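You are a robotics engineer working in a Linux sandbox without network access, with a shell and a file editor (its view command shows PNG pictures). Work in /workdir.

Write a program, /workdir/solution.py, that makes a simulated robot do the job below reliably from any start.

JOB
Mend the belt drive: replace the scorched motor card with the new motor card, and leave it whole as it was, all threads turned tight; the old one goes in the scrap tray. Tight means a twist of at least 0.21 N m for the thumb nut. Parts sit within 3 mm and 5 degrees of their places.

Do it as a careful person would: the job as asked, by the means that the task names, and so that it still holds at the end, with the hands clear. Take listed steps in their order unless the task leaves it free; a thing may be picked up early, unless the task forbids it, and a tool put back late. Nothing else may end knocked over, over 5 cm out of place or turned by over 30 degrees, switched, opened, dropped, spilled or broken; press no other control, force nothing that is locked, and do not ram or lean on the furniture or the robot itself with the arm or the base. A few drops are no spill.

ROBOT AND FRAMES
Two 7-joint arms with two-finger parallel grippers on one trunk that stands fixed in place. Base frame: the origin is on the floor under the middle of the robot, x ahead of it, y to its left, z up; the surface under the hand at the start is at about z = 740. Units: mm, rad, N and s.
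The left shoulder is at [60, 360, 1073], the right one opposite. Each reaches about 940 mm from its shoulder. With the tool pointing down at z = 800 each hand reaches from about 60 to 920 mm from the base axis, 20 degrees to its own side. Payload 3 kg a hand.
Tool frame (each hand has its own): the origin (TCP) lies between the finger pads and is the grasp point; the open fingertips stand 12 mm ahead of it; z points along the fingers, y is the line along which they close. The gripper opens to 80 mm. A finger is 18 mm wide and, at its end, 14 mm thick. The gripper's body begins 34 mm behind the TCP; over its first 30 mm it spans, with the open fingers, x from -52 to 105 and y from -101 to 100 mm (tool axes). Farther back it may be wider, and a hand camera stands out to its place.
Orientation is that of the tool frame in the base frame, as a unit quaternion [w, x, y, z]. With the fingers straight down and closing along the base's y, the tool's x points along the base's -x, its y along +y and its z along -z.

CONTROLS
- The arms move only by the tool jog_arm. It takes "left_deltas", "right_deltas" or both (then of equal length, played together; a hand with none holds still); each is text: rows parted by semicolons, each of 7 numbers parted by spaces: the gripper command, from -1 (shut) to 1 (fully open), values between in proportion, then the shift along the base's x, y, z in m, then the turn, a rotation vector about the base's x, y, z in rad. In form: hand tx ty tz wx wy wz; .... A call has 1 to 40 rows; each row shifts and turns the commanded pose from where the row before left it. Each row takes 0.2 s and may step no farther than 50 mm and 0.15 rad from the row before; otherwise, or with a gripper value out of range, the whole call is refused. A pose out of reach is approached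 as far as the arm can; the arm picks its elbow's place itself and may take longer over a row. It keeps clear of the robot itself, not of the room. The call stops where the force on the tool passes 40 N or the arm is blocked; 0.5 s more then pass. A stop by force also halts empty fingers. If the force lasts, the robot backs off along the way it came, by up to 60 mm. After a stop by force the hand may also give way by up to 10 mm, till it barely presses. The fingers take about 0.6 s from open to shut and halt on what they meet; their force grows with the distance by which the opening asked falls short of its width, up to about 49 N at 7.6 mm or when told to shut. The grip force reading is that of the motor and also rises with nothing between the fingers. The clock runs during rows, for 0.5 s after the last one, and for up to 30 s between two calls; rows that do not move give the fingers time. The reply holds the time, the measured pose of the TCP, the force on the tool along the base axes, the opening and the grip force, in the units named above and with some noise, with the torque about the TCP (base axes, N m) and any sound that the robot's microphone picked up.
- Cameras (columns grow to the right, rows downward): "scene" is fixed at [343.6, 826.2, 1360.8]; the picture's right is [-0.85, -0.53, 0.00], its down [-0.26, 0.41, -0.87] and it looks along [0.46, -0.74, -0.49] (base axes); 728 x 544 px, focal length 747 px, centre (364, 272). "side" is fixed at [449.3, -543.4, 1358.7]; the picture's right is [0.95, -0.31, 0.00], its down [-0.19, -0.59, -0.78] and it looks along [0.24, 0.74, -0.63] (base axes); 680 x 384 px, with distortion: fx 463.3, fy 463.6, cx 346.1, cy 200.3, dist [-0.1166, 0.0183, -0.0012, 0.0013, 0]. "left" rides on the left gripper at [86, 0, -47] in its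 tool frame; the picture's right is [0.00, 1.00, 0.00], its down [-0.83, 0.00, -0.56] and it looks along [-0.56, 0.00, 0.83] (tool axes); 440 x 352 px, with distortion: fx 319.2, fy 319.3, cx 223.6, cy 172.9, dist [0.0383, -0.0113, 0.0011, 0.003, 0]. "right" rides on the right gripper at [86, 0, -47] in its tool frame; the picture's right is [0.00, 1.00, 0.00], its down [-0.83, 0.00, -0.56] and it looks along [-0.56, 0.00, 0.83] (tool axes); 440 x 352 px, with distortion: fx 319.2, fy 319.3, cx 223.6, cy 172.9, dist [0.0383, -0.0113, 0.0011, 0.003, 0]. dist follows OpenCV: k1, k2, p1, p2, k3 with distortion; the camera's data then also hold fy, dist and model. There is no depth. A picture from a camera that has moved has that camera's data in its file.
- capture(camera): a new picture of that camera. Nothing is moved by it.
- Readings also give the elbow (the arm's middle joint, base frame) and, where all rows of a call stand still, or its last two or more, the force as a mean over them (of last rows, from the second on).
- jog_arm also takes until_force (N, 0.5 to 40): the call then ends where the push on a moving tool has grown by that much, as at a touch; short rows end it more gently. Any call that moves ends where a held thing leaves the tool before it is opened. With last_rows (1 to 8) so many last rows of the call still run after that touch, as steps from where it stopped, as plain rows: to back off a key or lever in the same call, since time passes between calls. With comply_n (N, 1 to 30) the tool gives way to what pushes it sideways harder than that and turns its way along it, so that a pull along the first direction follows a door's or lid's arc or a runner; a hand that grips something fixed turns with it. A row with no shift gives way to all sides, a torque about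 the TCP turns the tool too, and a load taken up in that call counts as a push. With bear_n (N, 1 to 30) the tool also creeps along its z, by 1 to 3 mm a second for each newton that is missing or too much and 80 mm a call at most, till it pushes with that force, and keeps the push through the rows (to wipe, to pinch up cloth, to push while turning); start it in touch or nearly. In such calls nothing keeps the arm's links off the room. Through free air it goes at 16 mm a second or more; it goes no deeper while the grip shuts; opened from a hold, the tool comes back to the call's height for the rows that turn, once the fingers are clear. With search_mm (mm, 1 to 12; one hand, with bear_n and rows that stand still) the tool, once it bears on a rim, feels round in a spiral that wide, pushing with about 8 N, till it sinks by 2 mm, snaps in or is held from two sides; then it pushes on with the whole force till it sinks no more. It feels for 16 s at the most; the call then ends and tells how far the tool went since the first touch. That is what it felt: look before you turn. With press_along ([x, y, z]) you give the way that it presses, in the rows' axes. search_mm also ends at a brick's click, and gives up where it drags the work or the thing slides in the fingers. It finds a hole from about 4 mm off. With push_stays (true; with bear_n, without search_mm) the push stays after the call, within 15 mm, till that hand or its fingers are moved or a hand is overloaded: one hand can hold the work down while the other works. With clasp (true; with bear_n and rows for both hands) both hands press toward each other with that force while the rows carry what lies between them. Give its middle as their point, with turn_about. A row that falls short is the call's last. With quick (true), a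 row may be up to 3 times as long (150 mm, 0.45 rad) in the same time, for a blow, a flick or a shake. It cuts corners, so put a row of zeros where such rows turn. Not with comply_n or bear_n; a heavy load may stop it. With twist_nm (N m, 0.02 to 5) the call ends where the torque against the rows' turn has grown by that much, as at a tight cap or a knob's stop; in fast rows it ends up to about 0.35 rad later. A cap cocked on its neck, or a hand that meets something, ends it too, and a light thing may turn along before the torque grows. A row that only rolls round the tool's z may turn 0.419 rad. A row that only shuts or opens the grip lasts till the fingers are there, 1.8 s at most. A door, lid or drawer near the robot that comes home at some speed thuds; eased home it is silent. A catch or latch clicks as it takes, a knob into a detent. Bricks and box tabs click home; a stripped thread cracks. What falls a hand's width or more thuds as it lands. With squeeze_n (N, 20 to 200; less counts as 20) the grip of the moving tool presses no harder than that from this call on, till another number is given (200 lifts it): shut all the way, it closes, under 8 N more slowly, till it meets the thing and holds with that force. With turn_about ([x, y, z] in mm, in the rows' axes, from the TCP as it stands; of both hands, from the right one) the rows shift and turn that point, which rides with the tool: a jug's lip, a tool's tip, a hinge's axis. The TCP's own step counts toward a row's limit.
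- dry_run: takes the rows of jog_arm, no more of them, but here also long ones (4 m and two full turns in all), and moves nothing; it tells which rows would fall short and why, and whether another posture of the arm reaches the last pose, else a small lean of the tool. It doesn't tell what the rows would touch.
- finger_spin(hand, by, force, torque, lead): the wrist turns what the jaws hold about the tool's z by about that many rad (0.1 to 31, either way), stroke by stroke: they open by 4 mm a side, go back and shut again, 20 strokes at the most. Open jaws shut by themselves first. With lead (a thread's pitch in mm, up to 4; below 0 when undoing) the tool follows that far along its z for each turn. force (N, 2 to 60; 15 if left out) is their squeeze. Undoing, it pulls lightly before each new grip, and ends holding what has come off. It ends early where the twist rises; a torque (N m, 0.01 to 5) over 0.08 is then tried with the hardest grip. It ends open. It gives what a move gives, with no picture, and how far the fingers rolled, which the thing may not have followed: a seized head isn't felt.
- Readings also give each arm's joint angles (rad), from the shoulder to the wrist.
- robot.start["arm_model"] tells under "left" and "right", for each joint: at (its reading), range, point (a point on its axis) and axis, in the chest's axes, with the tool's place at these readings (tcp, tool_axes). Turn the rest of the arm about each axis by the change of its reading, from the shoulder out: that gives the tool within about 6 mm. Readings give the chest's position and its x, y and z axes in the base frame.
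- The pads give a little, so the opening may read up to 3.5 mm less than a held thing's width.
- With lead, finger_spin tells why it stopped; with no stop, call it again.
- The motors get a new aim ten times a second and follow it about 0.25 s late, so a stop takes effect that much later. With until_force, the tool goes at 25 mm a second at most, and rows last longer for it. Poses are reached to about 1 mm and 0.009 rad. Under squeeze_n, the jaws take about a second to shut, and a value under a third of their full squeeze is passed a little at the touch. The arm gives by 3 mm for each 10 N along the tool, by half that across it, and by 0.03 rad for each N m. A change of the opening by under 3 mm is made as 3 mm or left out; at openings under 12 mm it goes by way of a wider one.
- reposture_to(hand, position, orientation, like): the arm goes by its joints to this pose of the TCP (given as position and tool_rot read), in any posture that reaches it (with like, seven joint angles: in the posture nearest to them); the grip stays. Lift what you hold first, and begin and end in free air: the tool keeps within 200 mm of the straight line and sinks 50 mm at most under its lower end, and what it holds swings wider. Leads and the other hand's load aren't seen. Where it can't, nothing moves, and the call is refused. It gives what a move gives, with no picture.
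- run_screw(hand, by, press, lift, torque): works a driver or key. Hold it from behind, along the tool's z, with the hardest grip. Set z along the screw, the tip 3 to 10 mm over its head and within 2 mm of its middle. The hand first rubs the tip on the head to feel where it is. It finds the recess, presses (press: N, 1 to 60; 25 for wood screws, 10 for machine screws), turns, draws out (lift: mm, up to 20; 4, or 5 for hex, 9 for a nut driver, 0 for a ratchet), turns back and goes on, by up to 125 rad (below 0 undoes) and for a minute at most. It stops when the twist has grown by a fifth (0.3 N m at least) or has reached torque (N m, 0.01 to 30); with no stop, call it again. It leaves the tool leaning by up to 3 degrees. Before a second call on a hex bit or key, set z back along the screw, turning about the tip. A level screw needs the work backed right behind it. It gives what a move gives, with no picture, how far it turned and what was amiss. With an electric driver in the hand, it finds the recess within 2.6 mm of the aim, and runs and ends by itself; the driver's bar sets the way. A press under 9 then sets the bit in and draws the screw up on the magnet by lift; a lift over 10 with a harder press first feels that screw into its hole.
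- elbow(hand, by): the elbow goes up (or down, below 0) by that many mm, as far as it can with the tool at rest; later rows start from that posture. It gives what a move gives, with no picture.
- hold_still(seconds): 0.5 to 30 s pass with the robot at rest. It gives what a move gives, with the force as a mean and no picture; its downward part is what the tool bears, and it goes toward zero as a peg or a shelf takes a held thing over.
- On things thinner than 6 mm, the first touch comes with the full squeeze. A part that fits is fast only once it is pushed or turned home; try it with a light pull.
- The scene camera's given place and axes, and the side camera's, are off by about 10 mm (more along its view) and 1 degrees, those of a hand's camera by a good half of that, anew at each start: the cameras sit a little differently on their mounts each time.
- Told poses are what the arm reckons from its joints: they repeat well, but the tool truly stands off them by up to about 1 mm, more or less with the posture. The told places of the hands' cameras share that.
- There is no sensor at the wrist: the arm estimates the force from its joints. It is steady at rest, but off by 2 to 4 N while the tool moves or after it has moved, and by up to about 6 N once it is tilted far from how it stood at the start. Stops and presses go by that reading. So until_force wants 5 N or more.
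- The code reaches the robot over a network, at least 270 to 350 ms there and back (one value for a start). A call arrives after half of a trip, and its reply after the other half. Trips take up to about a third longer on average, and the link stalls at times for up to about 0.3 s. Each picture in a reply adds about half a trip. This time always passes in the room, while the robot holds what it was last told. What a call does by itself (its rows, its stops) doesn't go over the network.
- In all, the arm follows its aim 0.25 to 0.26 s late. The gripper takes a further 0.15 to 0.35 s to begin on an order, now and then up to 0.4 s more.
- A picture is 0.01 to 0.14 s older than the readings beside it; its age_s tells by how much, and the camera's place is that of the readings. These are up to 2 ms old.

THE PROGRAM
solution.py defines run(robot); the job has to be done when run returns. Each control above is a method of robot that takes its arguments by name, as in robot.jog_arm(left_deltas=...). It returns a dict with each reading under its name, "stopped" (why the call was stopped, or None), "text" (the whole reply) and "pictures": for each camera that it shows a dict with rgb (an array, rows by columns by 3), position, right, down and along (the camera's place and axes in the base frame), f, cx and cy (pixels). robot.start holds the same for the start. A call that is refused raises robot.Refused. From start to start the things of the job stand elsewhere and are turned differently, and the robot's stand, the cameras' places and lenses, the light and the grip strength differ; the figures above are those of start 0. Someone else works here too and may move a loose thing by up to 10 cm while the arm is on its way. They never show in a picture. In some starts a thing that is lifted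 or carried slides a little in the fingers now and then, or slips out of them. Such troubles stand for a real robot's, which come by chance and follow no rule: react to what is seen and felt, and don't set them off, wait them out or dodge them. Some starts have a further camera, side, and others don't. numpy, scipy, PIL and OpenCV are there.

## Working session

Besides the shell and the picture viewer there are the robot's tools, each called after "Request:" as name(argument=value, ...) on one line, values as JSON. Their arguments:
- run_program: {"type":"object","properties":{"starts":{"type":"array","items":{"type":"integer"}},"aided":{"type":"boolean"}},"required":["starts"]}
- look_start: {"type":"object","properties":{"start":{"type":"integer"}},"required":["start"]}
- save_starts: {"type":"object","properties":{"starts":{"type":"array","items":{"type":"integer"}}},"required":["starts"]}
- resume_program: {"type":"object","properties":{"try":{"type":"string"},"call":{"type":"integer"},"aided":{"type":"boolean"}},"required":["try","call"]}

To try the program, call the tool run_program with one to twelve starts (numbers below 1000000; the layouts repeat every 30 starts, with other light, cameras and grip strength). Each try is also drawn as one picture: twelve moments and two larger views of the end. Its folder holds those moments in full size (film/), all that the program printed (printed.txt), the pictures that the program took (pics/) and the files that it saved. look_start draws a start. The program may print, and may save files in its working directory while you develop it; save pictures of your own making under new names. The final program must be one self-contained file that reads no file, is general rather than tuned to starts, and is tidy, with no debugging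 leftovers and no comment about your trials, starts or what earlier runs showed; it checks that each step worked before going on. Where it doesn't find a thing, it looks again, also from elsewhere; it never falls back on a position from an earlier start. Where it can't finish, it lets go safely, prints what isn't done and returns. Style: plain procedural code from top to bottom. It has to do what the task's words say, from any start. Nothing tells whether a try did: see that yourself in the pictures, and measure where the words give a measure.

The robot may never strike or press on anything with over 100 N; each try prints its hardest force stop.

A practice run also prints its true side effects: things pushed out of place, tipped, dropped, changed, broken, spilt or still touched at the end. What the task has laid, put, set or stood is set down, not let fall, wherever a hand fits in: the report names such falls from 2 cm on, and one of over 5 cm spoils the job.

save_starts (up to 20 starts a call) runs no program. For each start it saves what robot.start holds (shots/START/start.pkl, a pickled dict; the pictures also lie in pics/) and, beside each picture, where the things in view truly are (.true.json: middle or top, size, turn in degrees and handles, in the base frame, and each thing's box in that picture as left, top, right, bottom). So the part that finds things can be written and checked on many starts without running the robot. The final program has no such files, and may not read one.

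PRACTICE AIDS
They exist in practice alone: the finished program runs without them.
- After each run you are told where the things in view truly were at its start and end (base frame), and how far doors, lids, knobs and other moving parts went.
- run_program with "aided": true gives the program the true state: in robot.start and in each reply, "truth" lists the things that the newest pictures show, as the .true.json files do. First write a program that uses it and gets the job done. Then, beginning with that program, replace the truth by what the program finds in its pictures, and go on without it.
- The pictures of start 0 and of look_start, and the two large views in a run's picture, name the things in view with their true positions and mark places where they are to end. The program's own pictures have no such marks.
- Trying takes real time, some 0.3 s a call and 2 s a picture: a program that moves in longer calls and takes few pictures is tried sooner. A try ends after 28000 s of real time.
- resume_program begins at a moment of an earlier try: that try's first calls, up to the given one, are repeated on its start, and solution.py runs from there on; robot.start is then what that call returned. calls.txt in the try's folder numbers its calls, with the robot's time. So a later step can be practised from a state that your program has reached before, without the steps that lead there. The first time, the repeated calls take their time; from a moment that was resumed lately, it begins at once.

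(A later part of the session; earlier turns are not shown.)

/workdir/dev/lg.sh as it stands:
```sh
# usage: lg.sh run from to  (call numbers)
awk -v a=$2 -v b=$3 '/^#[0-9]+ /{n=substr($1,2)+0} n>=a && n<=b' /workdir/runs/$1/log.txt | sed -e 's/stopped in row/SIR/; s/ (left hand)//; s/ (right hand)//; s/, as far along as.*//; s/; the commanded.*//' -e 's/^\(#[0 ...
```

```bash
cd /workdir && sh dev/lg.sh 017_start52 1 700 | awk '/STEP 18 /,/STEP 20 /' | grep -v "PIC\|TRUE drive\|recognise drive" | grep "stroke\|wind\|feel\|grasp\|TRUE\|seated" | cut -c1-170 | head -100
```

```text
     TRUE thumb nut [630.0, -36.0, 748.0] 43.0 0 [740.0, 757.0]
     TRUE thumb nut [629.0, -133.0, 748.0] 43.0 0 [740.0, 757.0]
#417 l feel [629.8, -133.3, 754.1] y3 l0 e 0.0 -0.2 0.1|-0.0 0.0 0.0 F 1 3 0 Tz -0.06 w 41.9 0.0 j36 
#419 l feel [629.6, -132.8, 763.7] y3 l0 e -0.2 0.5 -0.4|-0.0 0.0 0.0 F -1 2 -2 Tz -0.18 w 26.9 41.8 j36 
   grasp thumb nut [-1.41  0.14  0.38  0.   -1.59  0.  ] ['0.84', '0.81', '0.15', '0.23'] (631.7 -132.3 915.5|2.8 -1.4 -0.1)
     TRUE thumb nut [630.0, -36.0, 748.0] 43.0 0 [740.0, 757.0]
     TRUE thumb nut [630.0, -133.0, 924.0] 43.0 0 [916.0, 933.0]
   grasp thumb nut [-1.91  0.11  0.69  0.05 -1.06  0.  ] ['0.81', '0.84', '0.20', '0.15'] (679.2 102.9 915.5|-90.2 0.2 -0.3)
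     TRUE thumb nut [630.0, -36.0, 748.0] 43.0 0 [740.0, 757.0]
     TRUE thumb nut [679.0, 105.0, 925.0] -49.0 1 [916.0, 934.0]
#428 l feel [679.9, 105.7, 895.0] y-91 l1 e 0.1 -0.5 6.3|-0.0 -0.2 -0.0 F -1 2 -2 Tz 0.03 w 26.9 41.8 j-70 ['SIR 8: FORCE
#429 l feel [679.7, 106.1, 895.0] y-91 l1 e -0.2 0.4 6.3|-0.0 0.0 -0.0 F -1 2 -2 Tz 0.02 w 26.8 41.7 j-70 ['SIR 6: FORCE
   grasp thumb nut [-1.62  0.15  0.53  0.06 -1.76  0.  ] ['0.74', '0.74', '0.29', '0.21'] (679.4 104.5 884.6|-90.2 -0.5 -0.1)
     TRUE thumb nut [630.0, -36.0, 748.0] 43.0 0 [740.0, 757.0]
     TRUE thumb nut [679.0, 106.0, 894.0] -49.0 1 [885.0, 903.0]
#436 l feel [680.4, 105.0, 895.2] y-90 l2 e 0.3 -0.1 6.6|0.0 0.0 0.0 F -0 0 1 Tz 0.11 w 26.8 42.7 j-69 ['SIR 8: FORCE
#437 l feel [680.4, 105.1, 895.2] y-90 l2 e 0.0 0.1 6.6|0.0 0.0 0.0 F -0 0 1 Tz 0.1 w 26.8 41.8 j-69 ['SIR 6: FORCE
   grasp thumb nut [-1.62  0.14  0.53  0.05 -1.77  0.  ] ['0.74', '0.74', '0.22', '0.21'] (679.5 104.4 884.1|-90.5 -0.1 0.0)
     TRUE thumb nut [630.0, -36.0, 748.0] 43.0 0 [740.0, 757.0]
     TRUE thumb nut [680.0, 106.0, 894.0] -50.0 1 [885.0, 903.0]
#441 l feel [679.7, 102.7, 889.8] y-90 l2 e -0.1 -1.4 1.2|-0.0 0.0 -0.0 F 2 -0 1 Tz 0.02 w 26.6 42.3 j-69 ['SIR 9: FORCE
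#443 l stroke<refit_nut [679.8, 102.7, 889.5] y-216 l2 e 0.1 0.0 0.0|-0.2 0.0 0.2 F -2 0 4 Tz 0.1 w 26.6 41.7 j-184 
#444 l wind_back [679.9, 104.5, 888.7] y73 l1 e 0.1 1.8 -0.8|-0.1 -0.3 0.6 F -0 1 1 Tz 0.04 w 41.8 0.0 j82 
#445 l stroke [678.9, 103.5, 887.7] y-226 l1 e -1.0 -1.0 -0.2|-0.0 0.2 -0.8 F -4 -1 1 Tz -0.07 w 27.5 20.4 j-193 
#446 l wind_back [679.3, 104.6, 887.7] y72 l2 e 0.4 1.1 0.0|0.1 -0.2 0.9 F -1 3 -2 Tz 0.01 w 41.5 0.2 j80 
#447 l stroke [678.9, 103.2, 886.9] y-227 l1 e -0.4 -1.4 0.0|-0.1 0.0 -0.8 F -1 2 0 Tz -0.04 w 27.6 20.7 j-194 
#448 l wind_back [680.0, 104.6, 887.2] y72 l1 e 1.1 1.4 0.3|-0.2 0.1 0.6 F -0 0 0 Tz 0.0 w 41.6 0.0 j80 
#449 l stroke [678.5, 103.7, 886.5] y-228 l1 e -1.5 -0.9 0.1|0.1 -0.1 -1.1 F -3 1 2 Tz -0.09 w 27.7 20.6 j-195 
#450 l wind_back [679.8, 103.7, 885.6] y72 l1 e 1.3 0.0 -0.9|0.1 0.0 1.0 F -1 1 -2 Tz -0.04 w 41.6 0.1 j80 
#451 l stroke [678.5, 103.3, 885.6] y-227 l2 e -1.3 -0.4 0.8|0.0 0.0 -0.5 F -1 1 0 Tz -0.04 w 27.7 17.1 j-193 
#452 l wind_back [679.9, 104.5, 885.0] y72 l1 e 1.4 1.2 -0.6|-0.1 -0.1 0.8 F -1 1 -1 Tz 0.04 w 41.8 0.0 j80 
#453 l stroke [679.8, 102.3, 884.9] y-227 l1 e -0.1 -2.2 0.7|-0.1 0.1 -1.0 F 2 -2 0 Tz 0.11 w 26.9 18.4 j-194 
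#454 l wind_back [680.2, 103.6, 884.6] y72 l1 e 0.4 1.3 -0.3|-0.0 -0.3 0.9 F -1 1 -1 Tz 0.11 w 41.9 0.0 j81 
#455 l stroke [678.5, 103.9, 883.8] y-227 l1 e -1.7 0.3 0.0|-0.1 0.3 -0.7 F -2 0 -3 Tz -0.08 w 26.9 20.8 j-194 
#456 l wind_back [680.1, 103.7, 883.8] y71 l1 e 1.6 -0.2 0.0|-0.4 -0.3 0.5 F 1 0 2 Tz -0.05 w 41.9 0.1 j79 
#457 l stroke [679.1, 102.9, 882.9] y-227 l1 e -1.0 -0.8 -0.1|-0.2 0.3 -0.5 F -0 -1 1 Tz 0.07 w 27.6 19.9 j-195 
#458 l wind_back [680.3, 104.0, 882.2] y72 l1 e 1.2 1.1 -0.7|0.1 -0.3 0.8 F -2 2 1 Tz 0.08 w 41.8 0.6 j80 
#459 l stroke [678.6, 101.2, 882.5] y-227 l1 e -1.7 -2.8 1.1|-0.6 -0.1 -0.8 F -4 -4 3 Tz 0.1 w 27.4 18.5 j-193 
#460 l wind_back [680.1, 105.4, 882.3] y71 l1 e 1.5 4.2 -0.2|0.4 -0.0 0.7 F 2 5 2 Tz -0.13 w 42.2 0.0 j80 
#461 l stroke [678.4, 104.1, 882.6] y71 l1 e -1.7 -1.3 0.5|-0.7 -0.3 60.0 F 1 1 0 Tz 0.0 w 27.1 41.7 j80 ['SIR 3: the torque grew by the amount asked
#462 l stroke [679.2, 104.9, 882.6] y65 l1 e 0.8 0.8 0.0|0.2 0.0 0.3 F 1 2 -1 Tz 0.4 w 27.4 42.4 j75 
   seated thumb nut True [ 0.25 -0.4  -0.53  0.14 -0.35 -0.06] 0.88
     TRUE thumb nut [630.0, -36.0, 748.0] 43.0 0 [740.0, 757.0]
     TRUE thumb nut [678.0, 102.0, 878.0] -87.0 0 [870.0, 887.0]
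     TRUE thumb nut [630.0, -36.0, 748.0] 43.0 0 [740.0, 757.0]
     TRUE thumb nut [678.0, 102.0, 878.0] -87.0 0 [870.0, 887.0]
#474 l feel [630.4, -34.6, 754.0] y4 l0 e 0.6 0.3 0.0|0.0 -0.0 -0.0 F -1 0 0 Tz 0.03 w 42.0 0.0 j30 
#476 l feel [629.8, -34.6, 763.7] y4 l0 e -0.5 0.2 -0.3|0.0 -0.0 0.0 F 0 1 -2 Tz -0.05 w 27.0 41.7 j30 
   grasp thumb nut [-1.16  0.15  0.37 -0.03 -1.41 -0.  ] ['0.87', '0.83', '0.21', '0.32'] (631.2 -35.1 916.1|3.7 -1.1 0.0)
     TRUE thumb nut [629.0, -35.0, 925.0] 43.0 0 [917.0, 934.0]
     TRUE thumb nut [678.0, 102.0, 878.0] -87.0 0 [870.0, 887.0]
   grasp thumb nut [-1.82  0.14  0.76  0.05 -0.81 -0.  ] ['0.87', '0.84', '0.13', '0.13'] (679.4 256.5 914.9|-90.3 0.2 0.0)
     TRUE thumb nut [679.0, 259.0, 925.0] -51.0 1 [916.0, 933.0]
     TRUE thumb nut [678.0, 102.0, 878.0] -87.0 0 [870.0, 887.0]
#482 l feel [679.9, 258.4, 895.2] y-91 l1 e -0.2 -0.1 6.4|0.0 0.2 0.0 F 1 -1 0 Tz 0.12 w 26.9 42.0 j-83 ['SIR 7: FORCE
#483 l feel [679.9, 258.4, 895.2] y-91 l1 e 0.0 0.0 6.4|0.0 -0.0 -0.0 F 1 -1 0 Tz 0.11 w 26.9 42.1 j-83 ['SIR 6: FORCE
   grasp thumb nut [-1.79  0.12  0.73  0.06 -0.48  0.  ] ['0.84', '0.84', '0.13', '0.17'] (679.9 256.9 884.9|-90.8 0.3 -0.4)
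     TRUE thumb nut [680.0, 259.0, 894.0] -52.0 1 [885.0, 903.0]
     TRUE thumb nut [678.0, 102.0, 878.0] -87.0 0 [870.0, 887.0]
#487 l feel [680.0, 258.7, 894.9] y-91 l1 e 0.3 0.2 6.2|0.0 -0.0 -0.0 F -1 1 0 Tz 0.12 w 26.9 41.8 j-84 ['SIR 7: FORCE
#488 l feel [679.9, 258.7, 894.9] y-91 l1 e -0.1 0.0 6.2|0.0 -0.0 0.0 F -0 1 0 Tz 0.12 w 26.9 42.1 j-84 ['SIR 7: FORCE
   grasp thumb nut [-1.75  0.13  0.72  0.06 -0.53  0.  ] ['0.84', '0.62', '0.20', '0.20'] (679.7 256.5 884.7|-90.3 -0.1 -0.1)
     TRUE thumb nut [679.0, 259.0, 894.0] -51.0 0 [885.0, 902.0]
     TRUE thumb nut [678.0, 102.0, 878.0] -87.0 0 [870.0, 887.0]
#495 l feel [679.8, 256.6, 894.5] y-91 l1 e 0.0 -0.7 5.8|0.1 0.1 0.0 F 0 0 -1 Tz 0.08 w 26.9 42.1 j-83 ['SIR 7: FORCE
#496 l feel [680.0, 256.3, 894.0] y-91 l1 e 0.2 -0.3 5.3|-0.0 -0.2 -0.0 F 1 2 1 Tz -0.01 w 26.8 41.9 j-83 ['SIR 8: FORCE
   grasp thumb nut [-2.2   0.1   0.78  0.05 -0.5   0.  ] ['0.84', '0.84', '0.13', '0.21'] (679.7 256.2 884.2|-90.6 0.2 -0.3)
     TRUE thumb nut [680.0, 258.0, 894.0] -49.0 0 [885.0, 902.0]
     TRUE thumb nut [678.0, 102.0, 878.0] -87.0 0 [870.0, 887.0]
#500 l feel [679.9, 259.5, 895.0] y-91 l0 e 0.0 -0.3 6.2|-0.0 0.0 -0.0 F 0 3 0 Tz -0.14 w 26.8 42.2 j-84 ['SIR 8: FORCE
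#501 l feel [679.9, 259.5, 895.0] y-91 l0 e 0.0 0.0 6.2|-0.0 0.0 0.0 F 0 2 0 Tz -0.14 w 26.8 41.9 j-84 ['SIR 6: FORCE
   grasp thumb nut [-2.21  0.1   0.78  0.05 -0.5   0.  ] ['0.84', '0.84', '0.21', '0.21'] (679.7 258.2 884.7|-90.7 0.1 0.4)
     TRUE thumb nut [679.0, 260.0, 894.0] -49.0 1 [885.0, 903.0]
     TRUE thumb nut [678.0, 102.0, 878.0] -87.0 0 [870.0, 887.0]
#505 l feel [680.9, 258.5, 895.0] y-91 l1 e -0.1 0.0 6.2|0.1 -0.1 -0.0 F -0 2 -0 Tz 0.05 w 26.8 42.1 j-83 ['SIR 8: FORCE
#506 l feel [680.9, 258.5, 895.0] y-91 l1 e 0.0 0.0 6.2|-0.0 0.0 0.0 F -0 2 -0 Tz 0.05 w 26.8 42.1 j-83 ['SIR 6: FORCE
   grasp thumb nut [-2.22  0.1   0.79  0.05 -0.5   0.  ] ['0.84', '0.84', '0.64', '0.14'] (680.7 256.4 885.5|-90.6 0.1 -0.1)
     TRUE thumb nut [681.0, 259.0, 895.0] -49.0 0 [886.0, 903.0]
     TRUE thumb nut [678.0, 102.0, 878.0] -87.0 0 [870.0, 887.0]
#510 l feel [678.5, 259.0, 895.0] y-91 l0 e 0.2 0.1 6.2|0.0 0.2 0.0 F -2 3 0 Tz 0.04 w 26.8 42.3 j-84 ['SIR 7: FORCE
#511 l feel [678.5, 259.0, 895.0] y-91 l0 e 0.0 0.0 6.2|-0.0 0.0 -0.0 F -2 3 0 Tz 0.04 w 26.8 41.9 j-84 ['SIR 6: FORCE
   grasp thumb nut [-2.08  0.11  0.71  0.05 -0.58  0.  ] ['0.84', '0.84', '0.24', '0.19'] (678.9 257.0 884.4|-90.6 -0.0 -0.1)
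     TRUE thumb nut [679.0, 259.0, 894.0] -49.0 0 [885.0, 902.0]
     TRUE thumb nut [678.0, 102.0, 878.0] -87.0 0 [870.0, 887.0]
#515 l feel [680.5, 256.3, 890.0] y-91 l1 e -0.2 -1.5 1.3|0.1 0.1 0.0 F 2 1 1 Tz -0.04 w 26.6 42.7 j-83 ['SIR 9: FORCE
#517 l stroke<refit_nut [680.7, 256.1, 889.7] y-202 l0 e 0.2 -0.1 0.0|-0.4 0.1 0.1 F 1 -4 3 Tz -0.02 w 26.6 42.2 j-186 
#518 l wind_back [680.7, 257.8, 888.6] y89 l1 e 0.0 1.7 -1.1|0.2 -0.5 0.8 F 1 4 1 Tz 0.01 w 41.8 0.1 j83 
#519 l stroke [679.4, 256.6, 887.6] y-210 l0 e -1.3 -1.2 -0.2|-0.2 0.1 -1.0 F -4 1 -0 Tz -0.11 w 27.2 19.9 j-193 
#520 l wind_back [680.0, 258.3, 887.8] y89 l0 e 0.6 1.7 0.2|-0.2 -0.0 0.8 F -1 2 0 Tz -0.17 w 42.2 0.1 j82 
#521 l stroke [680.0, 256.4, 887.2] y-210 l0 e 0.0 -1.9 0.2|-0.0 0.2 -0.8 F 0 -2 1 Tz -0.07 w 26.9 18.4 j-194 
#522 l wind_back [680.2, 257.2, 886.3] y88 l1 e 0.2 0.8 -0.9|-0.1 -0.5 0.6 F 1 0 -0 Tz -0.02 w 41.9 0.1 j81 
#523 l stroke [679.8, 256.6, 886.1] y-210 l0 e -0.4 -0.6 0.6|-0.3 0.4 -0.5 F -3 -1 -0 Tz 0.0 w 26.9 19.3 j-193 
#524 l wind_back [680.7, 257.5, 886.5] y88 l1 e 0.9 0.9 0.4|-0.3 -0.3 0.8 F -0 2 0 Tz 0.05 w 41.9 0.0 j80 
#525 l stroke [679.8, 256.6, 885.5] y-211 l1 e -0.9 -0.9 -0.2|-0.2 0.1 -1.2 F -5 -0 -1 Tz -0.05 w 26.9 19.7 j-195 
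#526 l wind_back [681.2, 258.0, 885.4] y89 l1 e 1.4 1.4 -0.1|0.1 0.1 1.0 F -0 3 -1 Tz -0.05 w 41.9 0.1 j81 
#527 l stroke [679.0, 256.9, 884.3] y-210 l1 e -2.2 -1.1 -0.3|0.2 -0.1 -0.9 F -6 1 0 Tz -0.03 w 26.9 20.3 j-194 
#528 l wind_back [680.2, 258.3, 884.8] y89 l1 e 1.2 1.4 0.5|-0.2 0.1 1.0 F -0 2 2 Tz 0.12 w 41.8 0.0 j81 
#529 l stroke [679.0, 257.1, 883.7] y-210 l1 e -1.2 -1.2 -0.3|0.2 0.1 -0.9 F -6 2 1 Tz 0.01 w 26.9 20.2 j-193 
#530 l wind_back [680.5, 257.5, 883.6] y88 l1 e 1.5 0.4 -0.1|-0.2 -0.0 1.1 F -1 0 -1 Tz -0.05 w 41.9 0.0 j81 
#531 l stroke [680.3, 256.3, 883.1] y-211 l1 e -0.2 -1.2 0.3|0.0 -0.0 -1.3 F 0 -0 0 Tz -0.16 w 27.2 17.9 j-194 
```

```bash
cd /workdir && grep -l "twist_nm\|finger_spin" dev/e*.py; for r in 008 009 010 011 012; do echo $r; ls runs/${r}_start0 | head -5 | tr '\n' ' '; wc -l runs/${r}_start0/printed.txt; done; grep -n "twist_nm" -B12 -A12 dev/e7.py dev/e8.py dev/e6.py | cut -c1-200 | head -120
```

```text
dev/e4.py
dev/e5.py
008
calls.txt film film.png pics printed.txt 96 runs/008_start0/printed.txt
009
calls.txt film film.png pics printed.txt 150 runs/009_start0/printed.txt
010
calls.txt film film.png pics printed.txt 71 runs/010_start0/printed.txt
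011
calls.txt film film.png pics printed.txt 84 runs/011_start0/printed.txt
012
calls.txt film film.png pics printed.txt 64 runs/012_start0/printed.txt
```

```bash
cd /workdir && cat dev/e5.py | cut -c1-220; cut -c1-200 runs/009_start0/printed.txt | sed -n '1,150p' | grep -v "^$" | tail -105
```

```text
def nut(h,tag):
    r=snap(h,tag)
    for t in r['truth']:
        if t['name']=='thumb nut' and t['centre'][2]>800 or t['name']=='drive cover': print('   NUT',t['centre'],t['yaw'],t['tilt'],t['foot_top_z'])
def run(robot):
    init(robot,grip=(-1,1))
    h='left'; yaw=-71.3; D=frame([739.4,177.9],yaw)
    grip(h,38); roll(h,2.0-j7(h)); roll(h,-0.3,tag='free'); roll(h,-0.3,tag='free'); grip(h,0,squeeze_n=200)
    for k in range(10):
        p0,R0=S['cmd'][h]; W=[(-1,p0,R0@Rot.from_rotvec([0,0,0.03]).as_matrix())]*3
        path(h,W,'step')
        if k%3==2: nut(h,'c%d'%k)
    grip(h,38); grip(h,0)
    p0,R0=S['cmd'][h]; W=[(-1,p0,R0@Rot.from_rotvec([0,0,0.04*k]).as_matrix()) for k in range(1,26)]
    path(h,W,'slow',twist_nm=0.3); nut(h,'d')
    grip(h,38); grip(h,0)
    p0,R0=S['cmd'][h]; W=[(-1,p0,R0@Rot.from_rotvec([0,0,0.04*k]).as_matrix()) for k in range(1,26)]
    path(h,W,'slow',twist_nm=0.5); nut(h,'e')
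    grip(h,38)
    r=note(robot.finger_spin(hand=h,by=2.0,force=40,torque=0.35,lead=1.0)); brief(h,r,'spin'); print(r['text'][:900]); nut(h,'f')
    S['cmd'][h]=pose(h)
    grip(h,38); grip(h,0,squeeze_n=200)
    roll(h,-2.0 if j7(h)>-0.7 else -0.5); nut(h,'g')
    grip(h,38); roll(h,-2-j7(h)); grip(h,0)
    for k in range(10):
        p0,R0=S['cmd'][h]; W=[(-1,p0,R0@Rot.from_rotvec([0,0,-0.02]).as_matrix())]*3
        path(h,W,'undo')
        if k%3==2: nut(h,'u%d'%k)
 t=514.8/244 [631.3, 279.7, 929.7] e [ 0.3 -1.3 -0.3] [ 0.1 -0.1 -0.1] F [-0.2, -1.3, -0.9] T [0.09, 0.05, 0.07] w 22.4 ff 0.1 j7 -2.62 
 t=517.2/246 [631.2, 280.1, 800.2] e [ 0.2 -0.9  0.2] [ 0.2 -0.1  0.1] F [-0.7, 0.2, -3.5] T [-0.2, 0.02, 0.06] w 22.4 ff 0.1 j7 -2.19 
 t=519.7/247 [631.0, 280.9, 759.6] e [ 0.  -0.1  0.6] [ 0.2 -0.1  0. ] F [0.6, 0.5, -2.4] T [-0.19, 0.01, 0.15] w 22.4 ff 0.1 j7 -2.07 
grip 0 t=521.2/249 [631.0, 280.8, 759.8] e [ 0.  -0.2  0.8] [ 0.2 -0.1  0.1] F [0.2, 1.6, 0.1] T [-0.23, -0.04, 0.13] w 13.2 ff 40.2 j7 -2.07 
 t=523.1/251 [630.4, 280.3, 929.6] e [-0.6 -0.7 -0.4] [ 0.1 -0.3  0. ] F [-0.8, 0.2, -2.8] T [-0.21, -0.27, -0.17] w 13.2 ff 40.2 j7 -2.60 
 t=526.0/256 [711.4, 213.1, 930.1] e [-0.3  0.2  0.1] [ 0.1 -0.4  0.1] F [-1.6, 0.9, -2.3] T [-0.28, -0.19, 0.0] w 13.2 ff 40.4 j7 -2.08 
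 t=528.6/260 [711.0, 211.8, 849.8] e [-0.7 -1.1 -0.2] [ 0.1 -0.4  0.1] F [-1.3, 0.6, -3.7] T [-0.15, -0.29, -0.07] w 13.2 ff 39.9 j7 -1.94 
comb in t=530.6/262 [711.6, 211.1, 832.7] e [0. 0. 0.] [0. 0. 0.] F [-1.6, -0.3, -0.5] T [-0.02, -0.33, 0.03] w 13.2 ff 40.4 j7 -1.91 ["stopped in row 1 (left hand): the force on the tool changed by a
grip 19 t=536.5/270 [711.1, 212.1, 832.9] e [-0.5  1.   0.2] [0. 0. 0.] F [-1.1, 0.2, -1.9] T [-0.03, -0.29, -0.03] w 19.2 ff 0.3 j7 -1.91 
   TRUE card comb [726.0, 217.0, 820.0] [14.0, 84.0, 19.0] -72.0 27 [806.0, 835.0]
   TRUE card comb [695.0, 427.0, 749.0] [14.0, 84.0, 19.0] -97.0 0 [740.0, 759.0]
deeper t=538.6/274 [712.1, 212.7, 824.7] e [0. 0. 0.] [0. 0. 0.] F [-2.7, 1.6, -2.9] T [-0.26, -0.42, -0.13] w 16.5 ff 0.6 j7 -1.90 ["stopped in row 1 (left hand): the force on the tool changed by as 
 t=540.6/276 [710.6, 212.8, 930.2] e [-1.1 -0.1  0.2] [-0.   0.1  0. ] F [-0.5, 1.0, -3.4] T [-0.11, -0.13, -0.22] w 19.7 ff 0.0 j7 -2.07 
 t=543.6/278 [609.4, -0.5, 930.7] e [-0.6  0.1  0.7] [ 0.1  0.3 -0.2] F [-0.8, 1.0, -1.5] T [-0.17, -0.1, 0.0] w 70.2 ff 0.1 j7 -0.84 
 t=545.3/279 [609.1, -0.6, 790.3] e [-0.9  0.   0.3] [-0.2  0.1 -0.2] F [-0.7, 0.6, -2.3] T [-0.13, -0.06, 0.1] w 70.2 ff 0.0 j7 -0.79 
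 t=547.5/281 [609.5, -0.1, 757.4] e [-0.5  0.5  0.4] [-0.2  0.1 -0.2] F [0.1, -0.2, -2.5] T [-0.02, -0.02, 0.12] w 70.2 ff 0.1 j7 -0.78 
grip 0 t=549.4/283 [609.1, -0.1, 757.4] e [-0.9  0.5  0.4] [-0.3  0.1 -0.1] F [0.5, -0.3, -2.9] T [-0.13, 0.04, 0.07] w 49.7 ff 48.9 j7 -0.78 
 t=551.4/286 [609.1, -0.9, 930.9] e [-0.9 -0.3  0.9] [-0.3  0.3 -0.2] F [-1.0, 1.4, -4.6] T [-0.2, 0.04, 0.1] w 49.7 ff 49.0 j7 -0.84 
 t=553.5/288 [738.8, 178.4, 930.0] e [-0.6  0.5 -0. ] [ 0.1 -0.  -0.4] F [-0.6, 0.7, -5.4] T [-0.21, -0.02, 0.05] w 49.7 ff 48.6 j7 -0.88 
   TRUE fan plate [739.0, 177.0, 923.0] [170.0, 100.0, 21.0] -71.0 1 [912.0, 935.0]
 t=555.4/291 [739.2, 177.3, 905.5] e [-0.5  0.3  0.5] [-0.2  0.3 -0.4] F [-0.7, 1.0, -5.0] T [-0.1, 0.0, 0.07] w 49.7 ff 48.9 j7 -0.88 
plate 1 0 t=557.0/293 [739.9, 177.3, 898.6] e [0. 0. 0.] [0. 0. 0.] F [-1.0, 0.1, -5.4] T [-0.13, -0.12, 0.09] w 49.7 ff 49.2 j7 -0.88 ["stopped in row 1 (left hand): the force on the tool changed by 
   TRUE drive chassis [739.0, 178.0, 810.0] [180.0, 122.0, 141.0] -71.0 0 [740.0, 881.0]
   TRUE fan plate [740.0, 176.0, 892.0] [170.0, 100.0, 21.0] -71.0 0 [881.0, 902.0]
 t=558.6/297 [738.4, 177.1, 904.3] e [-1.5 -0.2 -0.7] [ 0.2  0.  -0. ] F [-0.2, 0.3, -5.3] T [-0.04, -0.07, -0.09] w 49.7 ff 49.1 j7 -0.88 
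 t=559.7/298 [738.0, 179.8, 904.7] e [-0.8  0.  -0.3] [0. 0. 0.] F [-0.4, 0.1, -4.9] T [0.03, -0.11, -0.02] w 49.7 ff 49.5 j7 -0.88 
plate -2 0 t=561.9/301 [738.4, 179.3, 880.1] e [-0.4 -0.5  0.1] [ 0.  -0.2  0.3] F [1.3, 2.1, -2.5] T [-0.28, -0.07, 0.38] w 49.7 ff 49.0 j7 -0.87 
   TRUE drive chassis [739.0, 178.0, 810.0] [180.0, 122.0, 141.0] -71.0 0 [740.0, 881.0]
   TRUE fan plate [739.0, 178.0, 873.0] [170.0, 100.0, 21.0] -71.0 0 [863.0, 884.0]
 t=564.0/305 [737.5, 179.1, 903.9] e [-0.9 -0.2 -1.1] [ 0.1 -0.1 -0. ] F [-1.8, 0.9, -5.0] T [-0.14, -0.19, -0.16] w 49.7 ff 48.6 j7 -0.88 
 t=565.1/306 [740.7, 178.7, 904.4] e [-0.6  0.2 -0.6] [ 0.1 -0.1 -0. ] F [-1.6, 0.5, -3.7] T [-0.19, -0.17, -0.05] w 49.7 ff 48.6 j7 -0.88 
plate 0 2 t=566.7/308 [741.0, 178.8, 898.0] e [0. 0. 0.] [0. 0. 0.] F [-3.1, 1.6, -2.4] T [-0.06, -0.27, 0.1] w 49.7 ff 48.4 j7 -0.88 ["stopped in row 1 (left hand): the force on the tool changed by a
   TRUE drive chassis [739.0, 178.0, 810.0] [180.0, 122.0, 141.0] -71.0 0 [740.0, 881.0]
   TRUE fan plate [741.0, 177.0, 891.0] [170.0, 100.0, 21.0] -72.0 0 [880.0, 902.0]
 t=568.3/311 [740.2, 178.7, 904.7] e [-0.8 -0.1 -0.3] [-0.   0.2 -0.1] F [0.4, 1.1, -6.0] T [-0.09, -0.02, 0.04] w 49.7 ff 48.6 j7 -0.88 
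 t=569.4/312 [736.0, 176.0, 904.0] e [-0.6 -0.9 -1. ] [-0.1  0.1  0. ] F [-0.1, 0.4, -4.8] T [0.12, 0.04, 0.1] w 49.7 ff 49.1 j7 -0.88 
plate 0 -3 t=571.0/314 [736.5, 176.2, 898.4] e [0. 0. 0.] [0. 0. 0.] F [0.1, 0.6, -2.3] T [-0.17, 0.04, 0.15] w 49.7 ff 48.7 j7 -0.87 ["stopped in row 1 (left hand): the force on the tool changed by a
   TRUE drive chassis [739.0, 178.0, 810.0] [180.0, 122.0, 141.0] -71.0 0 [740.0, 881.0]
   TRUE fan plate [737.0, 175.0, 892.0] [170.0, 100.0, 21.0] -72.0 0 [881.0, 902.0]
 t=572.6/318 [736.2, 176.4, 904.1] e [-0.3  0.2 -0.9] [ 0.2  0.  -0. ] F [0.5, -0.1, -4.7] T [-0.14, -0.02, -0.12] w 49.7 ff 49.3 j7 -0.88 
 t=573.7/319 [738.9, 178.0, 905.2] e [-0.5  0.1  0.2] [0. 0. 0.] F [0.1, -0.4, -3.7] T [-0.14, -0.22, -0.05] w 49.7 ff 48.6 j7 -0.88 
plate 0 0 t=575.9/322 [739.3, 178.5, 879.7] e [-0.1  0.6 -0.3] [0. 0. 0.] F [-0.2, 0.1, -5.8] T [-0.1, 0.05, 0.11] w 49.7 ff 48.9 j7 -0.88 
   TRUE drive chassis [739.0, 178.0, 810.0] [180.0, 122.0, 141.0] -71.0 0 [740.0, 881.0]
   TRUE fan plate [739.0, 177.0, 873.0] [170.0, 100.0, 21.0] -72.0 0 [862.0, 883.0]
plate down t=579.0/327 [739.6, 178.4, 849.5] e [0. 0. 0.] [0. 0. 0.] F [-0.5, 0.1, -4.0] T [0.01, -0.14, 0.08] w 49.7 ff 49.2 j7 -0.87 ["stopped in row 1 (left hand): the force on the tool changed by 
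grip 70 t=580.5/329 [738.5, 177.8, 849.4] e [-1.1 -0.6 -0.1] [ 0.  -0.  -0.1] F [-0.9, 0.3, -4.5] T [-0.05, -0.09, 0.06] w 69.7 ff 0.1 j7 -0.87 
   TRUE drive chassis [739.0, 178.0, 810.0] [180.0, 122.0, 141.0] -71.0 0 [740.0, 881.0]
   TRUE fan plate [739.0, 177.0, 842.0] [170.0, 100.0, 21.0] -71.0 0 [832.0, 853.0]
 t=582.6/331 [738.5, 178.3, 929.2] e [-0.9  0.4 -0.8] [ 0.  -0.  -0.1] F [-0.1, 0.3, -3.5] T [-0.05, 0.06, -0.06] w 69.7 ff 0.0 j7 -0.89 
 t=584.2/333 [739.4, 329.3, 929.6] e [-0.6  0.  -0.4] [-0.2  0.  -0.2] F [-1.1, 1.4, -3.5] T [-0.13, -0.22, -0.03] w 75.6 ff 0.0 j7 -1.42 
 t=585.9/334 [739.7, 329.0, 790.1] e [-0.3 -0.3  0.1] [-0.   0.   0.1] F [-0.3, 1.2, -2.3] T [-0.17, 0.0, 0.1] w 75.6 ff 0.0 j7 -1.37 
 t=588.3/336 [738.7, 328.9, 752.5] e [-1.3 -0.4 -0.5] [-0.  0.  0.] F [-0.5, 1.1, -2.0] T [-0.22, -0.07, 0.16] w 75.6 ff 0.0 j7 -1.37 
grip 0 t=590.7/338 [739.0, 329.0, 752.7] e [-1.  -0.3 -0.3] [-0.  0.  0.] F [-0.3, 2.0, -2.3] T [-0.28, -0.03, 0.1] w 57.5 ff 25.0 j7 -1.36 
 t=592.6/341 [738.6, 329.4, 929.2] e [-1.4  0.1 -0.8] [-0.   0.2  0.1] F [0.0, 0.6, -4.0] T [-0.04, 0.07, 0.09] w 57.5 ff 25.1 j7 -1.41 
 t=594.3/343 [739.1, 178.0, 929.1] e [-0.3  0.1 -0.9] [ 0.1 -0.1 -0.3] F [0.4, 1.6, -2.9] T [-0.26, -0.03, -0.01] w 57.5 ff 24.7 j7 -0.88 
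   TRUE air filter [738.0, 178.0, 924.0] [58.0, 58.0, 14.0] -71.0 0 [917.0, 931.0]
 t=597.0/347 [738.9, 175.4, 875.2] e [-1.1 -0.6  0.2] [ 0.1 -0.1  0. ] F [-0.5, 0.8, -2.3] T [-0.1, -0.1, 0.01] w 57.5 ff 24.8 j7 -0.86 
filter 2 0 t=598.8/350 [739.4, 176.1, 861.7] e [0. 0. 0.] [0. 0. 0.] F [-1.0, 1.2, -2.8] T [-0.14, -0.12, 0.28] w 57.5 ff 24.9 j7 -0.86 ["stopped in row 1 (left hand): the force on the tool changed by
   TRUE air filter [739.0, 176.0, 856.0] [58.0, 58.0, 14.0] -71.0 0 [849.0, 863.0]
 t=600.5/354 [742.4, 178.3, 875.0] e [-0.3 -0.7 -0. ] [0. 0. 0.] F [0.4, 0.3, -3.9] T [-0.25, 0.09, -0.08] w 57.5 ff 24.8 j7 -0.87 
filter 0 3.5 t=602.2/356 [742.4, 178.1, 865.4] e [0. 0. 0.] [0. 0. 0.] F [-0.4, 1.0, -4.2] T [-0.27, -0.05, 0.25] w 57.5 ff 24.8 j7 -0.86 ["stopped in row 1 (left hand): the force on the tool changed 
   TRUE air filter [742.0, 178.0, 860.0] [58.0, 58.0, 14.0] -71.0 0 [853.0, 867.0]
 t=604.0/360 [740.1, 178.0, 875.4] e [0.7 0.1 0.4] [0.  0.  0.1] F [-0.8, 0.2, -4.1] T [-0.17, -0.14, -0.19] w 57.5 ff 24.8 j7 -0.86 
filter 0 0 t=605.9/363 [740.2, 177.7, 861.5] e [0. 0. 0.] [0. 0. 0.] F [-0.4, 1.7, -2.8] T [-0.23, -0.2, 0.13] w 57.5 ff 24.5 j7 -0.86 ["stopped in row 1 (left hand): the force on the tool changed by 
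   TRUE air filter [740.0, 178.0, 856.0] [58.0, 58.0, 14.0] -71.0 0 [849.0, 863.0]
grip 76 t=607.7/367 [739.7, 178.8, 861.1] e [-0.5  1.1 -0.4] [0. 0. 0.] F [-0.2, 1.6, -2.7] T [-0.17, -0.17, 0.08] w 75.6 ff 0.1 j7 -0.86 
   TRUE air filter [739.0, 179.0, 856.0] [58.0, 58.0, 14.0] -71.0 0 [849.0, 863.0]
 t=609.7/370 [738.7, 178.4, 958.8] e [-0.7  0.5 -1.2] [-0.1  0.1  0. ] F [0.1, 0.3, -1.8] T [-0.08, 0.01, -0.03] w 75.6 ff 0.0 j7 -0.88 
 t=613.0/372 [640.7, 599.9, 959.4] e [ 0.1  0.5 -0.6] [-0.   0.2  0.1] F [-0.6, 2.2, -2.3] T [-0.31, 0.14, 0.17] w 39.7 ff 0.1 j7 -1.92 
 t=614.5/373 [640.5, 600.1, 869.9] e [-0.1  0.7 -0.1] [-0.   0.2 -0. ] F [-0.7, 0.0, -3.9] T [0.06, -0.16, -0.02] w 39.7 ff 0.0 j7 -1.89 
 t=616.5/374 [640.1, 600.4, 840.7] e [-0.5  1.  -0.3] [-0.   0.2  0.1] F [-1.8, 1.8, -2.9] T [-0.36, -0.16, 0.22] w 39.7 ff 0.2 j7 -1.89 
grip 0 t=618.1/377 [640.0, 600.4, 840.6] e [-0.6  1.  -0.4] [ 0.1  0.1 -0. ] F [-1.5, 0.8, -3.2] T [-0.06, -0.26, 0.16] w 13.8 ff 48.6 j7 -1.89 
 t=620.0/379 [640.2, 600.5, 1009.1] e [-0.4  1.1 -0.9] [-0.   0.2  0.1] F [-1.2, 0.3, -8.7] T [-0.13, -0.02, 0.02] w 13.8 ff 48.3 j7 -1.92 
 t=623.0/383 [739.0, 179.0, 1009.6] e [-0.4  1.1 -0.4] [-0.1 -0.  -0.3] F [0.2, 1.2, -6.3] T [-0.19, 0.06, 0.07] w 13.8 ff 49.3 j7 -0.89 
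   TRUE drive cover [740.0, 176.0, 963.0] [180.0, 122.0, 108.0] -72.0 0 [909.0, 1017.0]
 t=625.5/387 [739.6, 177.1, 949.4] e [-0.4  1.1 -0.6] [-0.1 -0.  -0.3] F [-1.1, 0.0, -6.9] T [-0.16, -0.12, 0.19] w 13.8 ff 49.2 j7 -0.88 
cover 2 0 t=627.4/390 [740.1, 176.6, 935.0] e [0. 0. 0.] [0. 0. 0.] F [-0.2, 1.3, -4.8] T [-0.12, 0.12, 0.15] w 13.8 ff 49.4 j7 -0.87 ["stopped in row 1 (left hand): the force on the tool changed by a
   TRUE drive chassis [739.0, 178.0, 810.0] [180.0, 122.0, 141.0] -71.0 0 [740.0, 881.0]
   TRUE drive cover [740.0, 175.0, 888.0] [180.0, 122.0, 108.0] -72.0 0 [834.0, 943.0]
 t=629.2/393 [740.1, 176.8, 949.9] e [ 0.   0.2 -0.1] [-0.3 -0.2 -0. ] F [-0.3, 1.2, -6.4] T [-0.22, 0.02, -0.15] w 13.8 ff 49.6 j7 -0.88 
 t=630.2/395 [741.8, 179.3, 949.6] e [-0.4  0.4 -0.4] [-0.3 -0.1 -0. ] F [0.5, 0.8, -6.9] T [-0.24, 0.07, -0.09] w 13.8 ff 48.9 j7 -0.88 
cover 0 3 t=632.3/398 [740.7, 179.2, 932.0] e [0. 0. 0.] [0. 0. 0.] F [-0.5, 1.5, -6.5] T [-0.3, 0.03, 0.05] w 13.8 ff 49.5 j7 -0.88 ["stopped in row 1 (left hand): the force on the tool changed by as
   TRUE drive chassis [739.0, 178.0, 810.0] [180.0, 122.0, 141.0] -71.0 0 [740.0, 881.0]
   TRUE drive cover [741.0, 178.0, 885.0] [180.0, 122.0, 108.0] -71.0 1 [830.0, 940.0]
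 t=634.0/402 [742.0, 178.8, 949.9] e [ 1.3 -0.4 -0.1] [ 0.  -0.2  0.2] F [0.6, 0.9, -8.0] T [-0.31, 0.08, -0.13] w 13.8 ff 49.2 j7 -0.88 
 t=635.0/403 [740.1, 177.5, 949.6] e [ 0.7 -0.4 -0.4] [ 0.1 -0.1  0.2] F [-0.3, 0.6, -7.2] T [-0.18, 0.07, -0.1] w 13.8 ff 48.9 j7 -0.88 
cover 0 0 t=637.0/406 [740.3, 178.0, 932.6] e [0. 0. 0.] [0. 0. 0.] F [-1.4, 0.2, -8.0] T [-0.14, -0.11, 0.01] w 13.8 ff 49.4 j7 -0.87 ["stopped in row 1 (left hand): the force on the tool changed by 
   TRUE drive chassis [739.0, 178.0, 810.0] [180.0, 122.0, 141.0] -71.0 0 [740.0, 881.0]
   TRUE drive cover [740.0, 176.0, 886.0] [180.0, 122.0, 108.0] -71.0 1 [831.0, 941.0]
grip 40 t=639.0/410 [740.6, 177.5, 933.4] e [ 0.3 -0.5  0.8] [ 0.1 -0.1 -0. ] F [-0.6, -0.2, -5.2] T [-0.15, -0.07, -0.06] w 40.0 ff 0.1 j7 -0.87 
   TRUE drive chassis [739.0, 178.0, 810.0] [180.0, 122.0, 141.0] -71.0 0 [740.0, 881.0]
   TRUE drive cover [739.0, 178.0, 842.0] [180.0, 122.0, 108.0] -71.0 0 [788.0, 896.0]
 t=640.8/412 [739.3, 177.9, 961.0] e [-0.1  0.   1. ] [ 0.1 -0.1 -0. ] F [-0.8, 1.1, -3.7] T [-0.2, -0.12, -0.04] w 40.0 ff 0.1 j7 -0.88 
 t=643.7/414 [600.0, 348.9, 960.5] e [ 0.  -1.1  0.5] [-0.3  0.   0. ] F [-1.0, 0.9, -2.8] T [-0.15, 0.02, 0.02] w 42.9 ff 0.1 j7 -1.52 
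 t=646.3/416 [600.2, 349.3, 790.3] e [ 0.2 -0.7  0.3] [-0.3  0.   0.2] F [-1.4, 1.7, -4.4] T [-0.25, 0.07, 0.05] w 42.9 ff 0.0 j7 -1.39 
 t=648.6/418 [599.7, 349.6, 754.9] e [-0.3 -0.4  0.9] [-0.3  0.   0.2] F [-1.3, 1.4, -4.2] T [-0.21, -0.04, 0.22] w 42.9 ff 0.1 j7 -1.37 
grip 0 t=650.6/420 [599.7, 349.7, 755.0] e [-0.3 -0.3  1. ] [-0.3  0.   0.2] F [-1.2, 1.9, -4.0] T [-0.25, 0.01, 0.2] w 26.7 ff 49.0 j7 -1.37 
 t=652.8/424 [599.3, 349.6, 960.9] e [-0.7 -0.4  0.9] [-0.3  0.2  0.2] F [-1.5, 0.6, -2.4] T [-0.12, -0.2, -0.13] w 26.7 ff 49.1 j7 -1.52 
 t=656.1/430 [714.0, 250.3, 930.0] e [-0.7 -0.5  0. ] [ 0.1 -0.3  0. ] F [-1.5, 1.6, -4.1] T [-0.18, -0.1, 0.18] w 26.7 ff 49.2 j7 0.22 
   TRUE thumb nut [714.0, 250.0, 924.0] [28.0, 28.0, 17.0] 137.0 0 [915.0, 932.0]
   TRUE thumb nut [600.0, 410.0, 748.0] [28.0, 28.0, 17.0] 72.0 0 [740.0, 757.0]
 t=658.1/434 [714.8, 250.3, 905.6] e [ 0.1 -0.5  0.6] [-0.  -0.3 -0.1] F [-1.0, 1.0, -2.4] T [-0.03, -0.1, 0.11] w 26.7 ff 49.1 j7 0.22 
nut touch t=659.9/438 [714.8, 250.9, 890.8] e [0. 0. 0.] [0. 0. 0.] F [0.3, 1.3, -4.4] T [-0.16, -0.06, 0.17] w 26.7 ff 48.6 j7 0.22 ["stopped in row 2 (left hand): the force on the tool changed by as
   TRUE thumb nut [714.0, 251.0, 884.0] [28.0, 28.0, 17.0] 137.0 0 [876.0, 893.0]
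   TRUE thumb nut [600.0, 410.0, 748.0] [28.0, 28.0, 17.0] 72.0 0 [740.0, 757.0]
```

```bash
cd /workdir && for r in 010 011; do echo $r; grep -v "^$" runs/${r}_start0/printed.txt | grep -v "842.0\]" | sed -E 's/ t=[0-9./]* \[[^]]*\] e \[[^]]*\] \[[ 0-9.-]* ([0-9.-]+) *\] F \[[^]]*\] T \[[^,]*,[^,]*, ([^]]*)\]/ eyaw \1 Tz \2/' | cut -c1-120 | tail -62 | awk '{printf "%s | ", $0} NR%2==0{print ""}'; done
```

```text
010
   NUT [714.0, 251.0, 883.0] 35.0 0 [875.0, 892.0] | grip 38 eyaw 0.1 Tz 0.07 w 37.8 ff 0.1 j7 -2.71  | 
roll eyaw 0.1 Tz 0.13 w 37.8 ff 0.0 j7 2.07  | grip 0 eyaw 0. Tz 0.17 w 27.0 ff 19.5 j7 2.07  | 
roll eyaw -0. Tz 0.06 w 27.0 ff 18.1 j7 -2.72  |    NUT [714.0, 251.0, 882.0] 96.0 0 [874.0, 891.0] | 
grip 38 eyaw 0.1 Tz 0.08 w 37.8 ff 0.1 j7 -2.71  | roll eyaw 0.1 Tz -0.06 w 37.8 ff 0.0 j7 2.08  | 
grip 0 eyaw 0.1 Tz -0.05 w 27.0 ff 19.0 j7 2.08  | roll eyaw -0.1 Tz 0.02 w 27.0 ff 18.5 j7 -2.71  | 
   NUT [714.0, 251.0, 882.0] 155.0 0 [873.0, 890.0] | grip 38 eyaw -0. Tz 0.04 w 37.8 ff 0.1 j7 -2.70  | 
roll eyaw 0.4 Tz 0.0 w 37.8 ff 0.1 j7 2.08  | grip 0 eyaw -0.1 Tz 0.04 w 27.0 ff 18.9 j7 2.07  | 
roll eyaw -0.1 Tz 0.06 w 27.0 ff 17.9 j7 -2.71  |    NUT [714.0, 251.0, 881.0] -144.0 0 [872.0, 889.0] | 
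grip 38 eyaw 0.1 Tz 0.09 w 37.8 ff 0.1 j7 -2.71  | roll eyaw 0.7 Tz 0.0 w 37.8 ff 0.1 j7 2.08  | 
grip 0 eyaw 0.1 Tz -0.08 w 27.0 ff 19.2 j7 2.07  | roll eyaw -0.2 Tz -0.07 w 27.0 ff 17.9 j7 -2.71  | 
   NUT [714.0, 251.0, 880.0] -85.0 0 [871.0, 888.0] | grip 38 eyaw -0.1 Tz -0.04 w 37.8 ff 0.1 j7 -2.71  | 
roll eyaw 0.7 Tz 0.03 w 37.8 ff 0.0 j7 2.08  | grip 0 eyaw 0.1 Tz 0.07 w 27.0 ff 19.3 j7 2.07  | 
roll eyaw -0.1 Tz 0.06 w 27.0 ff 18.4 j7 -2.72  |    NUT [714.0, 251.0, 879.0] -25.0 0 [871.0, 888.0] | 
grip 38 eyaw -0. Tz 0.09 w 37.8 ff 0.1 j7 -2.72  | roll eyaw 0. Tz 0.09 w 37.8 ff 0.0 j7 2.08  | 
grip 0 eyaw 0. Tz 0.1 w 27.0 ff 19.0 j7 2.08  | step eyaw 0. Tz -0.04 w 27.0 ff 17.9 j7 1.85  | 
step eyaw -0.3 Tz -0.05 w 27.0 ff 17.5 j7 1.62  |    NUT [714.0, 251.0, 879.0] -48.0 0 [870.0, 887.0] | 
step eyaw -0.1 Tz -0.13 w 27.0 ff 17.8 j7 1.40  | step eyaw -0. Tz 0.2 w 27.0 ff 18.2 j7 1.18  | 
   NUT [714.0, 251.0, 879.0] -74.0 0 [870.0, 887.0] | step eyaw -0.3 Tz 0.11 w 27.0 ff 17.6 j7 0.95  | 
step eyaw -0.5 Tz -0.03 w 27.0 ff 17.9 j7 0.72  |    NUT [714.0, 251.0, 879.0] -100.0 0 [870.0, 887.0] | 
step eyaw -0.2 Tz -0.03 w 27.0 ff 17.7 j7 0.51  | step eyaw -0.3 Tz 0.02 w 27.0 ff 17.9 j7 0.29  | 
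   NUT [714.0, 251.0, 879.0] -127.0 0 [870.0, 887.0] | step eyaw -0.3 Tz 0.03 w 27.0 ff 17.8 j7 0.07  | 
step eyaw -0.4 Tz 0.16 w 27.0 ff 17.6 j7 -0.15  |    NUT [714.0, 251.0, 879.0] -153.0 0 [870.0, 887.0] | 
step eyaw -0.5 Tz 0.1 w 27.0 ff 17.7 j7 -0.37  | step eyaw -0.3 Tz 0.17 w 27.0 ff 17.6 j7 -0.59  | 
   NUT [714.0, 251.0, 879.0] -179.0 0 [870.0, 887.0] | step eyaw -0.3 Tz 0.09 w 27.0 ff 17.4 j7 -0.81  | 
step eyaw -0.2 Tz 0.11 w 27.0 ff 17.4 j7 -1.02  |    NUT [714.0, 251.0, 879.0] 155.0 0 [870.0, 887.0] | 
step eyaw -0.4 Tz 0.17 w 27.0 ff 17.5 j7 -1.23  | step eyaw -0.1 Tz 0.17 w 27.0 ff 17.5 j7 -1.45  | 
   NUT [714.0, 251.0, 878.0] 128.0 0 [870.0, 887.0] | step eyaw -0. Tz 0.03 w 27.0 ff 17.5 j7 -1.66  | 
step eyaw 0.2 Tz 0.15 w 27.3 ff 20.0 j7 -1.87  |    NUT [714.0, 251.0, 878.0] 108.0 0 [870.0, 887.0] | 
step eyaw -0.1 Tz 0.11 w 27.5 ff 21.3 j7 -2.08  | step eyaw 0.3 Tz 0.02 w 27.0 ff 18.3 j7 -2.30  | 
   NUT [714.0, 251.0, 878.0] 108.0 0 [870.0, 887.0] | step eyaw 0.1 Tz -0.02 w 27.5 ff 21.5 j7 -2.51  | 
step eyaw -0.2 Tz -0.09 w 27.0 ff 17.9 j7 -2.73  |    NUT [714.0, 251.0, 878.0] 108.0 0 [870.0, 887.0] | 
011
   NUT [714.0, 251.0, 878.0] 98.0 0 [870.0, 887.0] | step eyaw 0.8 Tz 0.38 w 26.7 ff 49.2 j7 0.98  | 
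step eyaw 0.9 Tz 0.57 w 26.7 ff 48.9 j7 0.94  | step eyaw 1.1 Tz 0.4 w 26.7 ff 48.9 j7 0.92  | 
   NUT [714.0, 251.0, 878.0] 94.0 0 [870.0, 887.0] | step eyaw 0.9 Tz 0.58 w 26.7 ff 48.6 j7 0.89  | 
grip 38 eyaw 0.3 Tz 0.1 w 37.8 ff 0.1 j7 0.87  | grip 0 eyaw 0.4 Tz 0.23 w 26.7 ff 48.4 j7 0.88  | 
slow eyaw 0. Tz 0.19 w 26.7 ff 48.7 j7 0.87 ['stopped in row 2 (left hand): the torque grew by the amount asked; the com |    NUT [714.0, 251.0, 878.0] 92.0 0 [870.0, 887.0] | 
grip 38 eyaw 0.3 Tz 0.08 w 37.8 ff 0.1 j7 0.88  | grip 0 eyaw 0.4 Tz 0.12 w 26.7 ff 48.9 j7 0.88  | 
slow eyaw 0.5 Tz 0.01 w 26.7 ff 49.4 j7 -0.08  |    NUT [714.0, 251.0, 878.0] 90.0 0 [870.0, 887.0] | 
grip 38 eyaw 0.3 Tz -0.03 w 37.5 ff 0.0 j7 -0.08  | spin eyaw -1.6 Tz -0.08 w 41.6 ff 0.1 j7 -0.11 ['fingers rolled: 0.035', 'strokes: 2', 'stopped: the twist at the wrist  | 
time_s: 836.3 | left_position: [714.6, 250.9, 885.7] | 
left_tool_rot: [0.003, -0.124, 0.992, 0.0] | left_ft_force: [-0.6, 1.9, -1.7] | 
left_mean force: [-0.43, 1.87, -1.81] | left_torque: [-0.27, -0.05, -0.08] | 
left_width: 41.6 | left_finger_force: 0.1 | 
left_joint angles: [1.035, 0.958, -1.086, 1.7, 0.948, 1.096, -0.106] | left_elbow: [265.9, 156.2, 1223.2] | 
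right_position: [587.0, -155.0, 1144.4] | right_tool_rot: [0.001, 0.0, 1.0, -0.001] | 
right_ft_force: [-1.2, -0.7, -1.3] | right_mean force: [-1.12, -0.68, -1.21] | 
right_torque: [0.05, -0.22, 0.17] | right_width: 79.9 | 
right_finger_force: 0.1 | right_joint angles: [0.29, 0.012, 0.082, 1.864, -0.003, 1.265, 0.374] | 
right_elbow: [139.8, -329.1, 1388.0] | chest position: [-0.1, -0.0, 1073.0] | 
chest axes: [[1.0, 0.0, 0.0], [0.0, 1.0, 0.0], [0.0, 0.0, 1.0]] | stops so far: 1, the hardest at 40 N | 
fingers rolled: 0.035 | strokes: 2 | 
stopped: the twist at the wrist rose to the t |    NUT [714.0, 251.0, 878.0] 90.0 0 [870.0, 887.0] | 
grip 38 eyaw 0. Tz -0.09 w 37.8 ff 0.0 j7 -0.11  | grip 0 eyaw 0. Tz -0.08 w 26.7 ff 48.8 j7 -0.11  | 
roll eyaw -0.2 Tz -0.05 w 27.3 ff 48.7 j7 -1.98  |    NUT [714.0, 251.0, 878.0] 86.0 0 [870.0, 887.0] | 
grip 38 eyaw -0.2 Tz -0.05 w 38.1 ff 0.0 j7 -1.98  | roll eyaw -0.2 Tz -0.04 w 38.1 ff 0.0 j7 -2.00  | 
grip 0 eyaw -0.3 Tz -0.13 w 27.0 ff 49.0 j7 -2.00  | undo eyaw -1. Tz -0.31 w 27.0 ff 49.3 j7 -1.99  | 
undo eyaw -0.8 Tz -0.25 w 27.0 ff 49.2 j7 -1.97  | undo eyaw -0.8 Tz -0.23 w 27.0 ff 49.0 j7 -1.95  | 
   NUT [714.0, 251.0, 878.0] 87.0 0 [870.0, 887.0] | undo eyaw -0.7 Tz -0.24 w 27.0 ff 49.1 j7 -1.93  | 
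undo eyaw -0.6 Tz -0.25 w 27.0 ff 48.9 j7 -1.91  | undo eyaw -0.5 Tz -0.2 w 27.0 ff 48.9 j7 -1.89  | 
   NUT [714.0, 251.0, 878.0] 88.0 0 [870.0, 887.0] | undo eyaw -0.8 Tz -0.19 w 27.0 ff 48.8 j7 -1.87  | 
undo eyaw -0.7 Tz -0.07 w 27.0 ff 49.0 j7 -1.85  | undo eyaw -0.5 Tz -0.14 w 27.0 ff 48.9 j7 -1.83  | 
   NUT [714.0, 251.0, 878.0] 89.0 0 [870.0, 887.0] | undo eyaw -0.4 Tz -0.1 w 27.0 ff 49.5 j7 -1.81  | 
```

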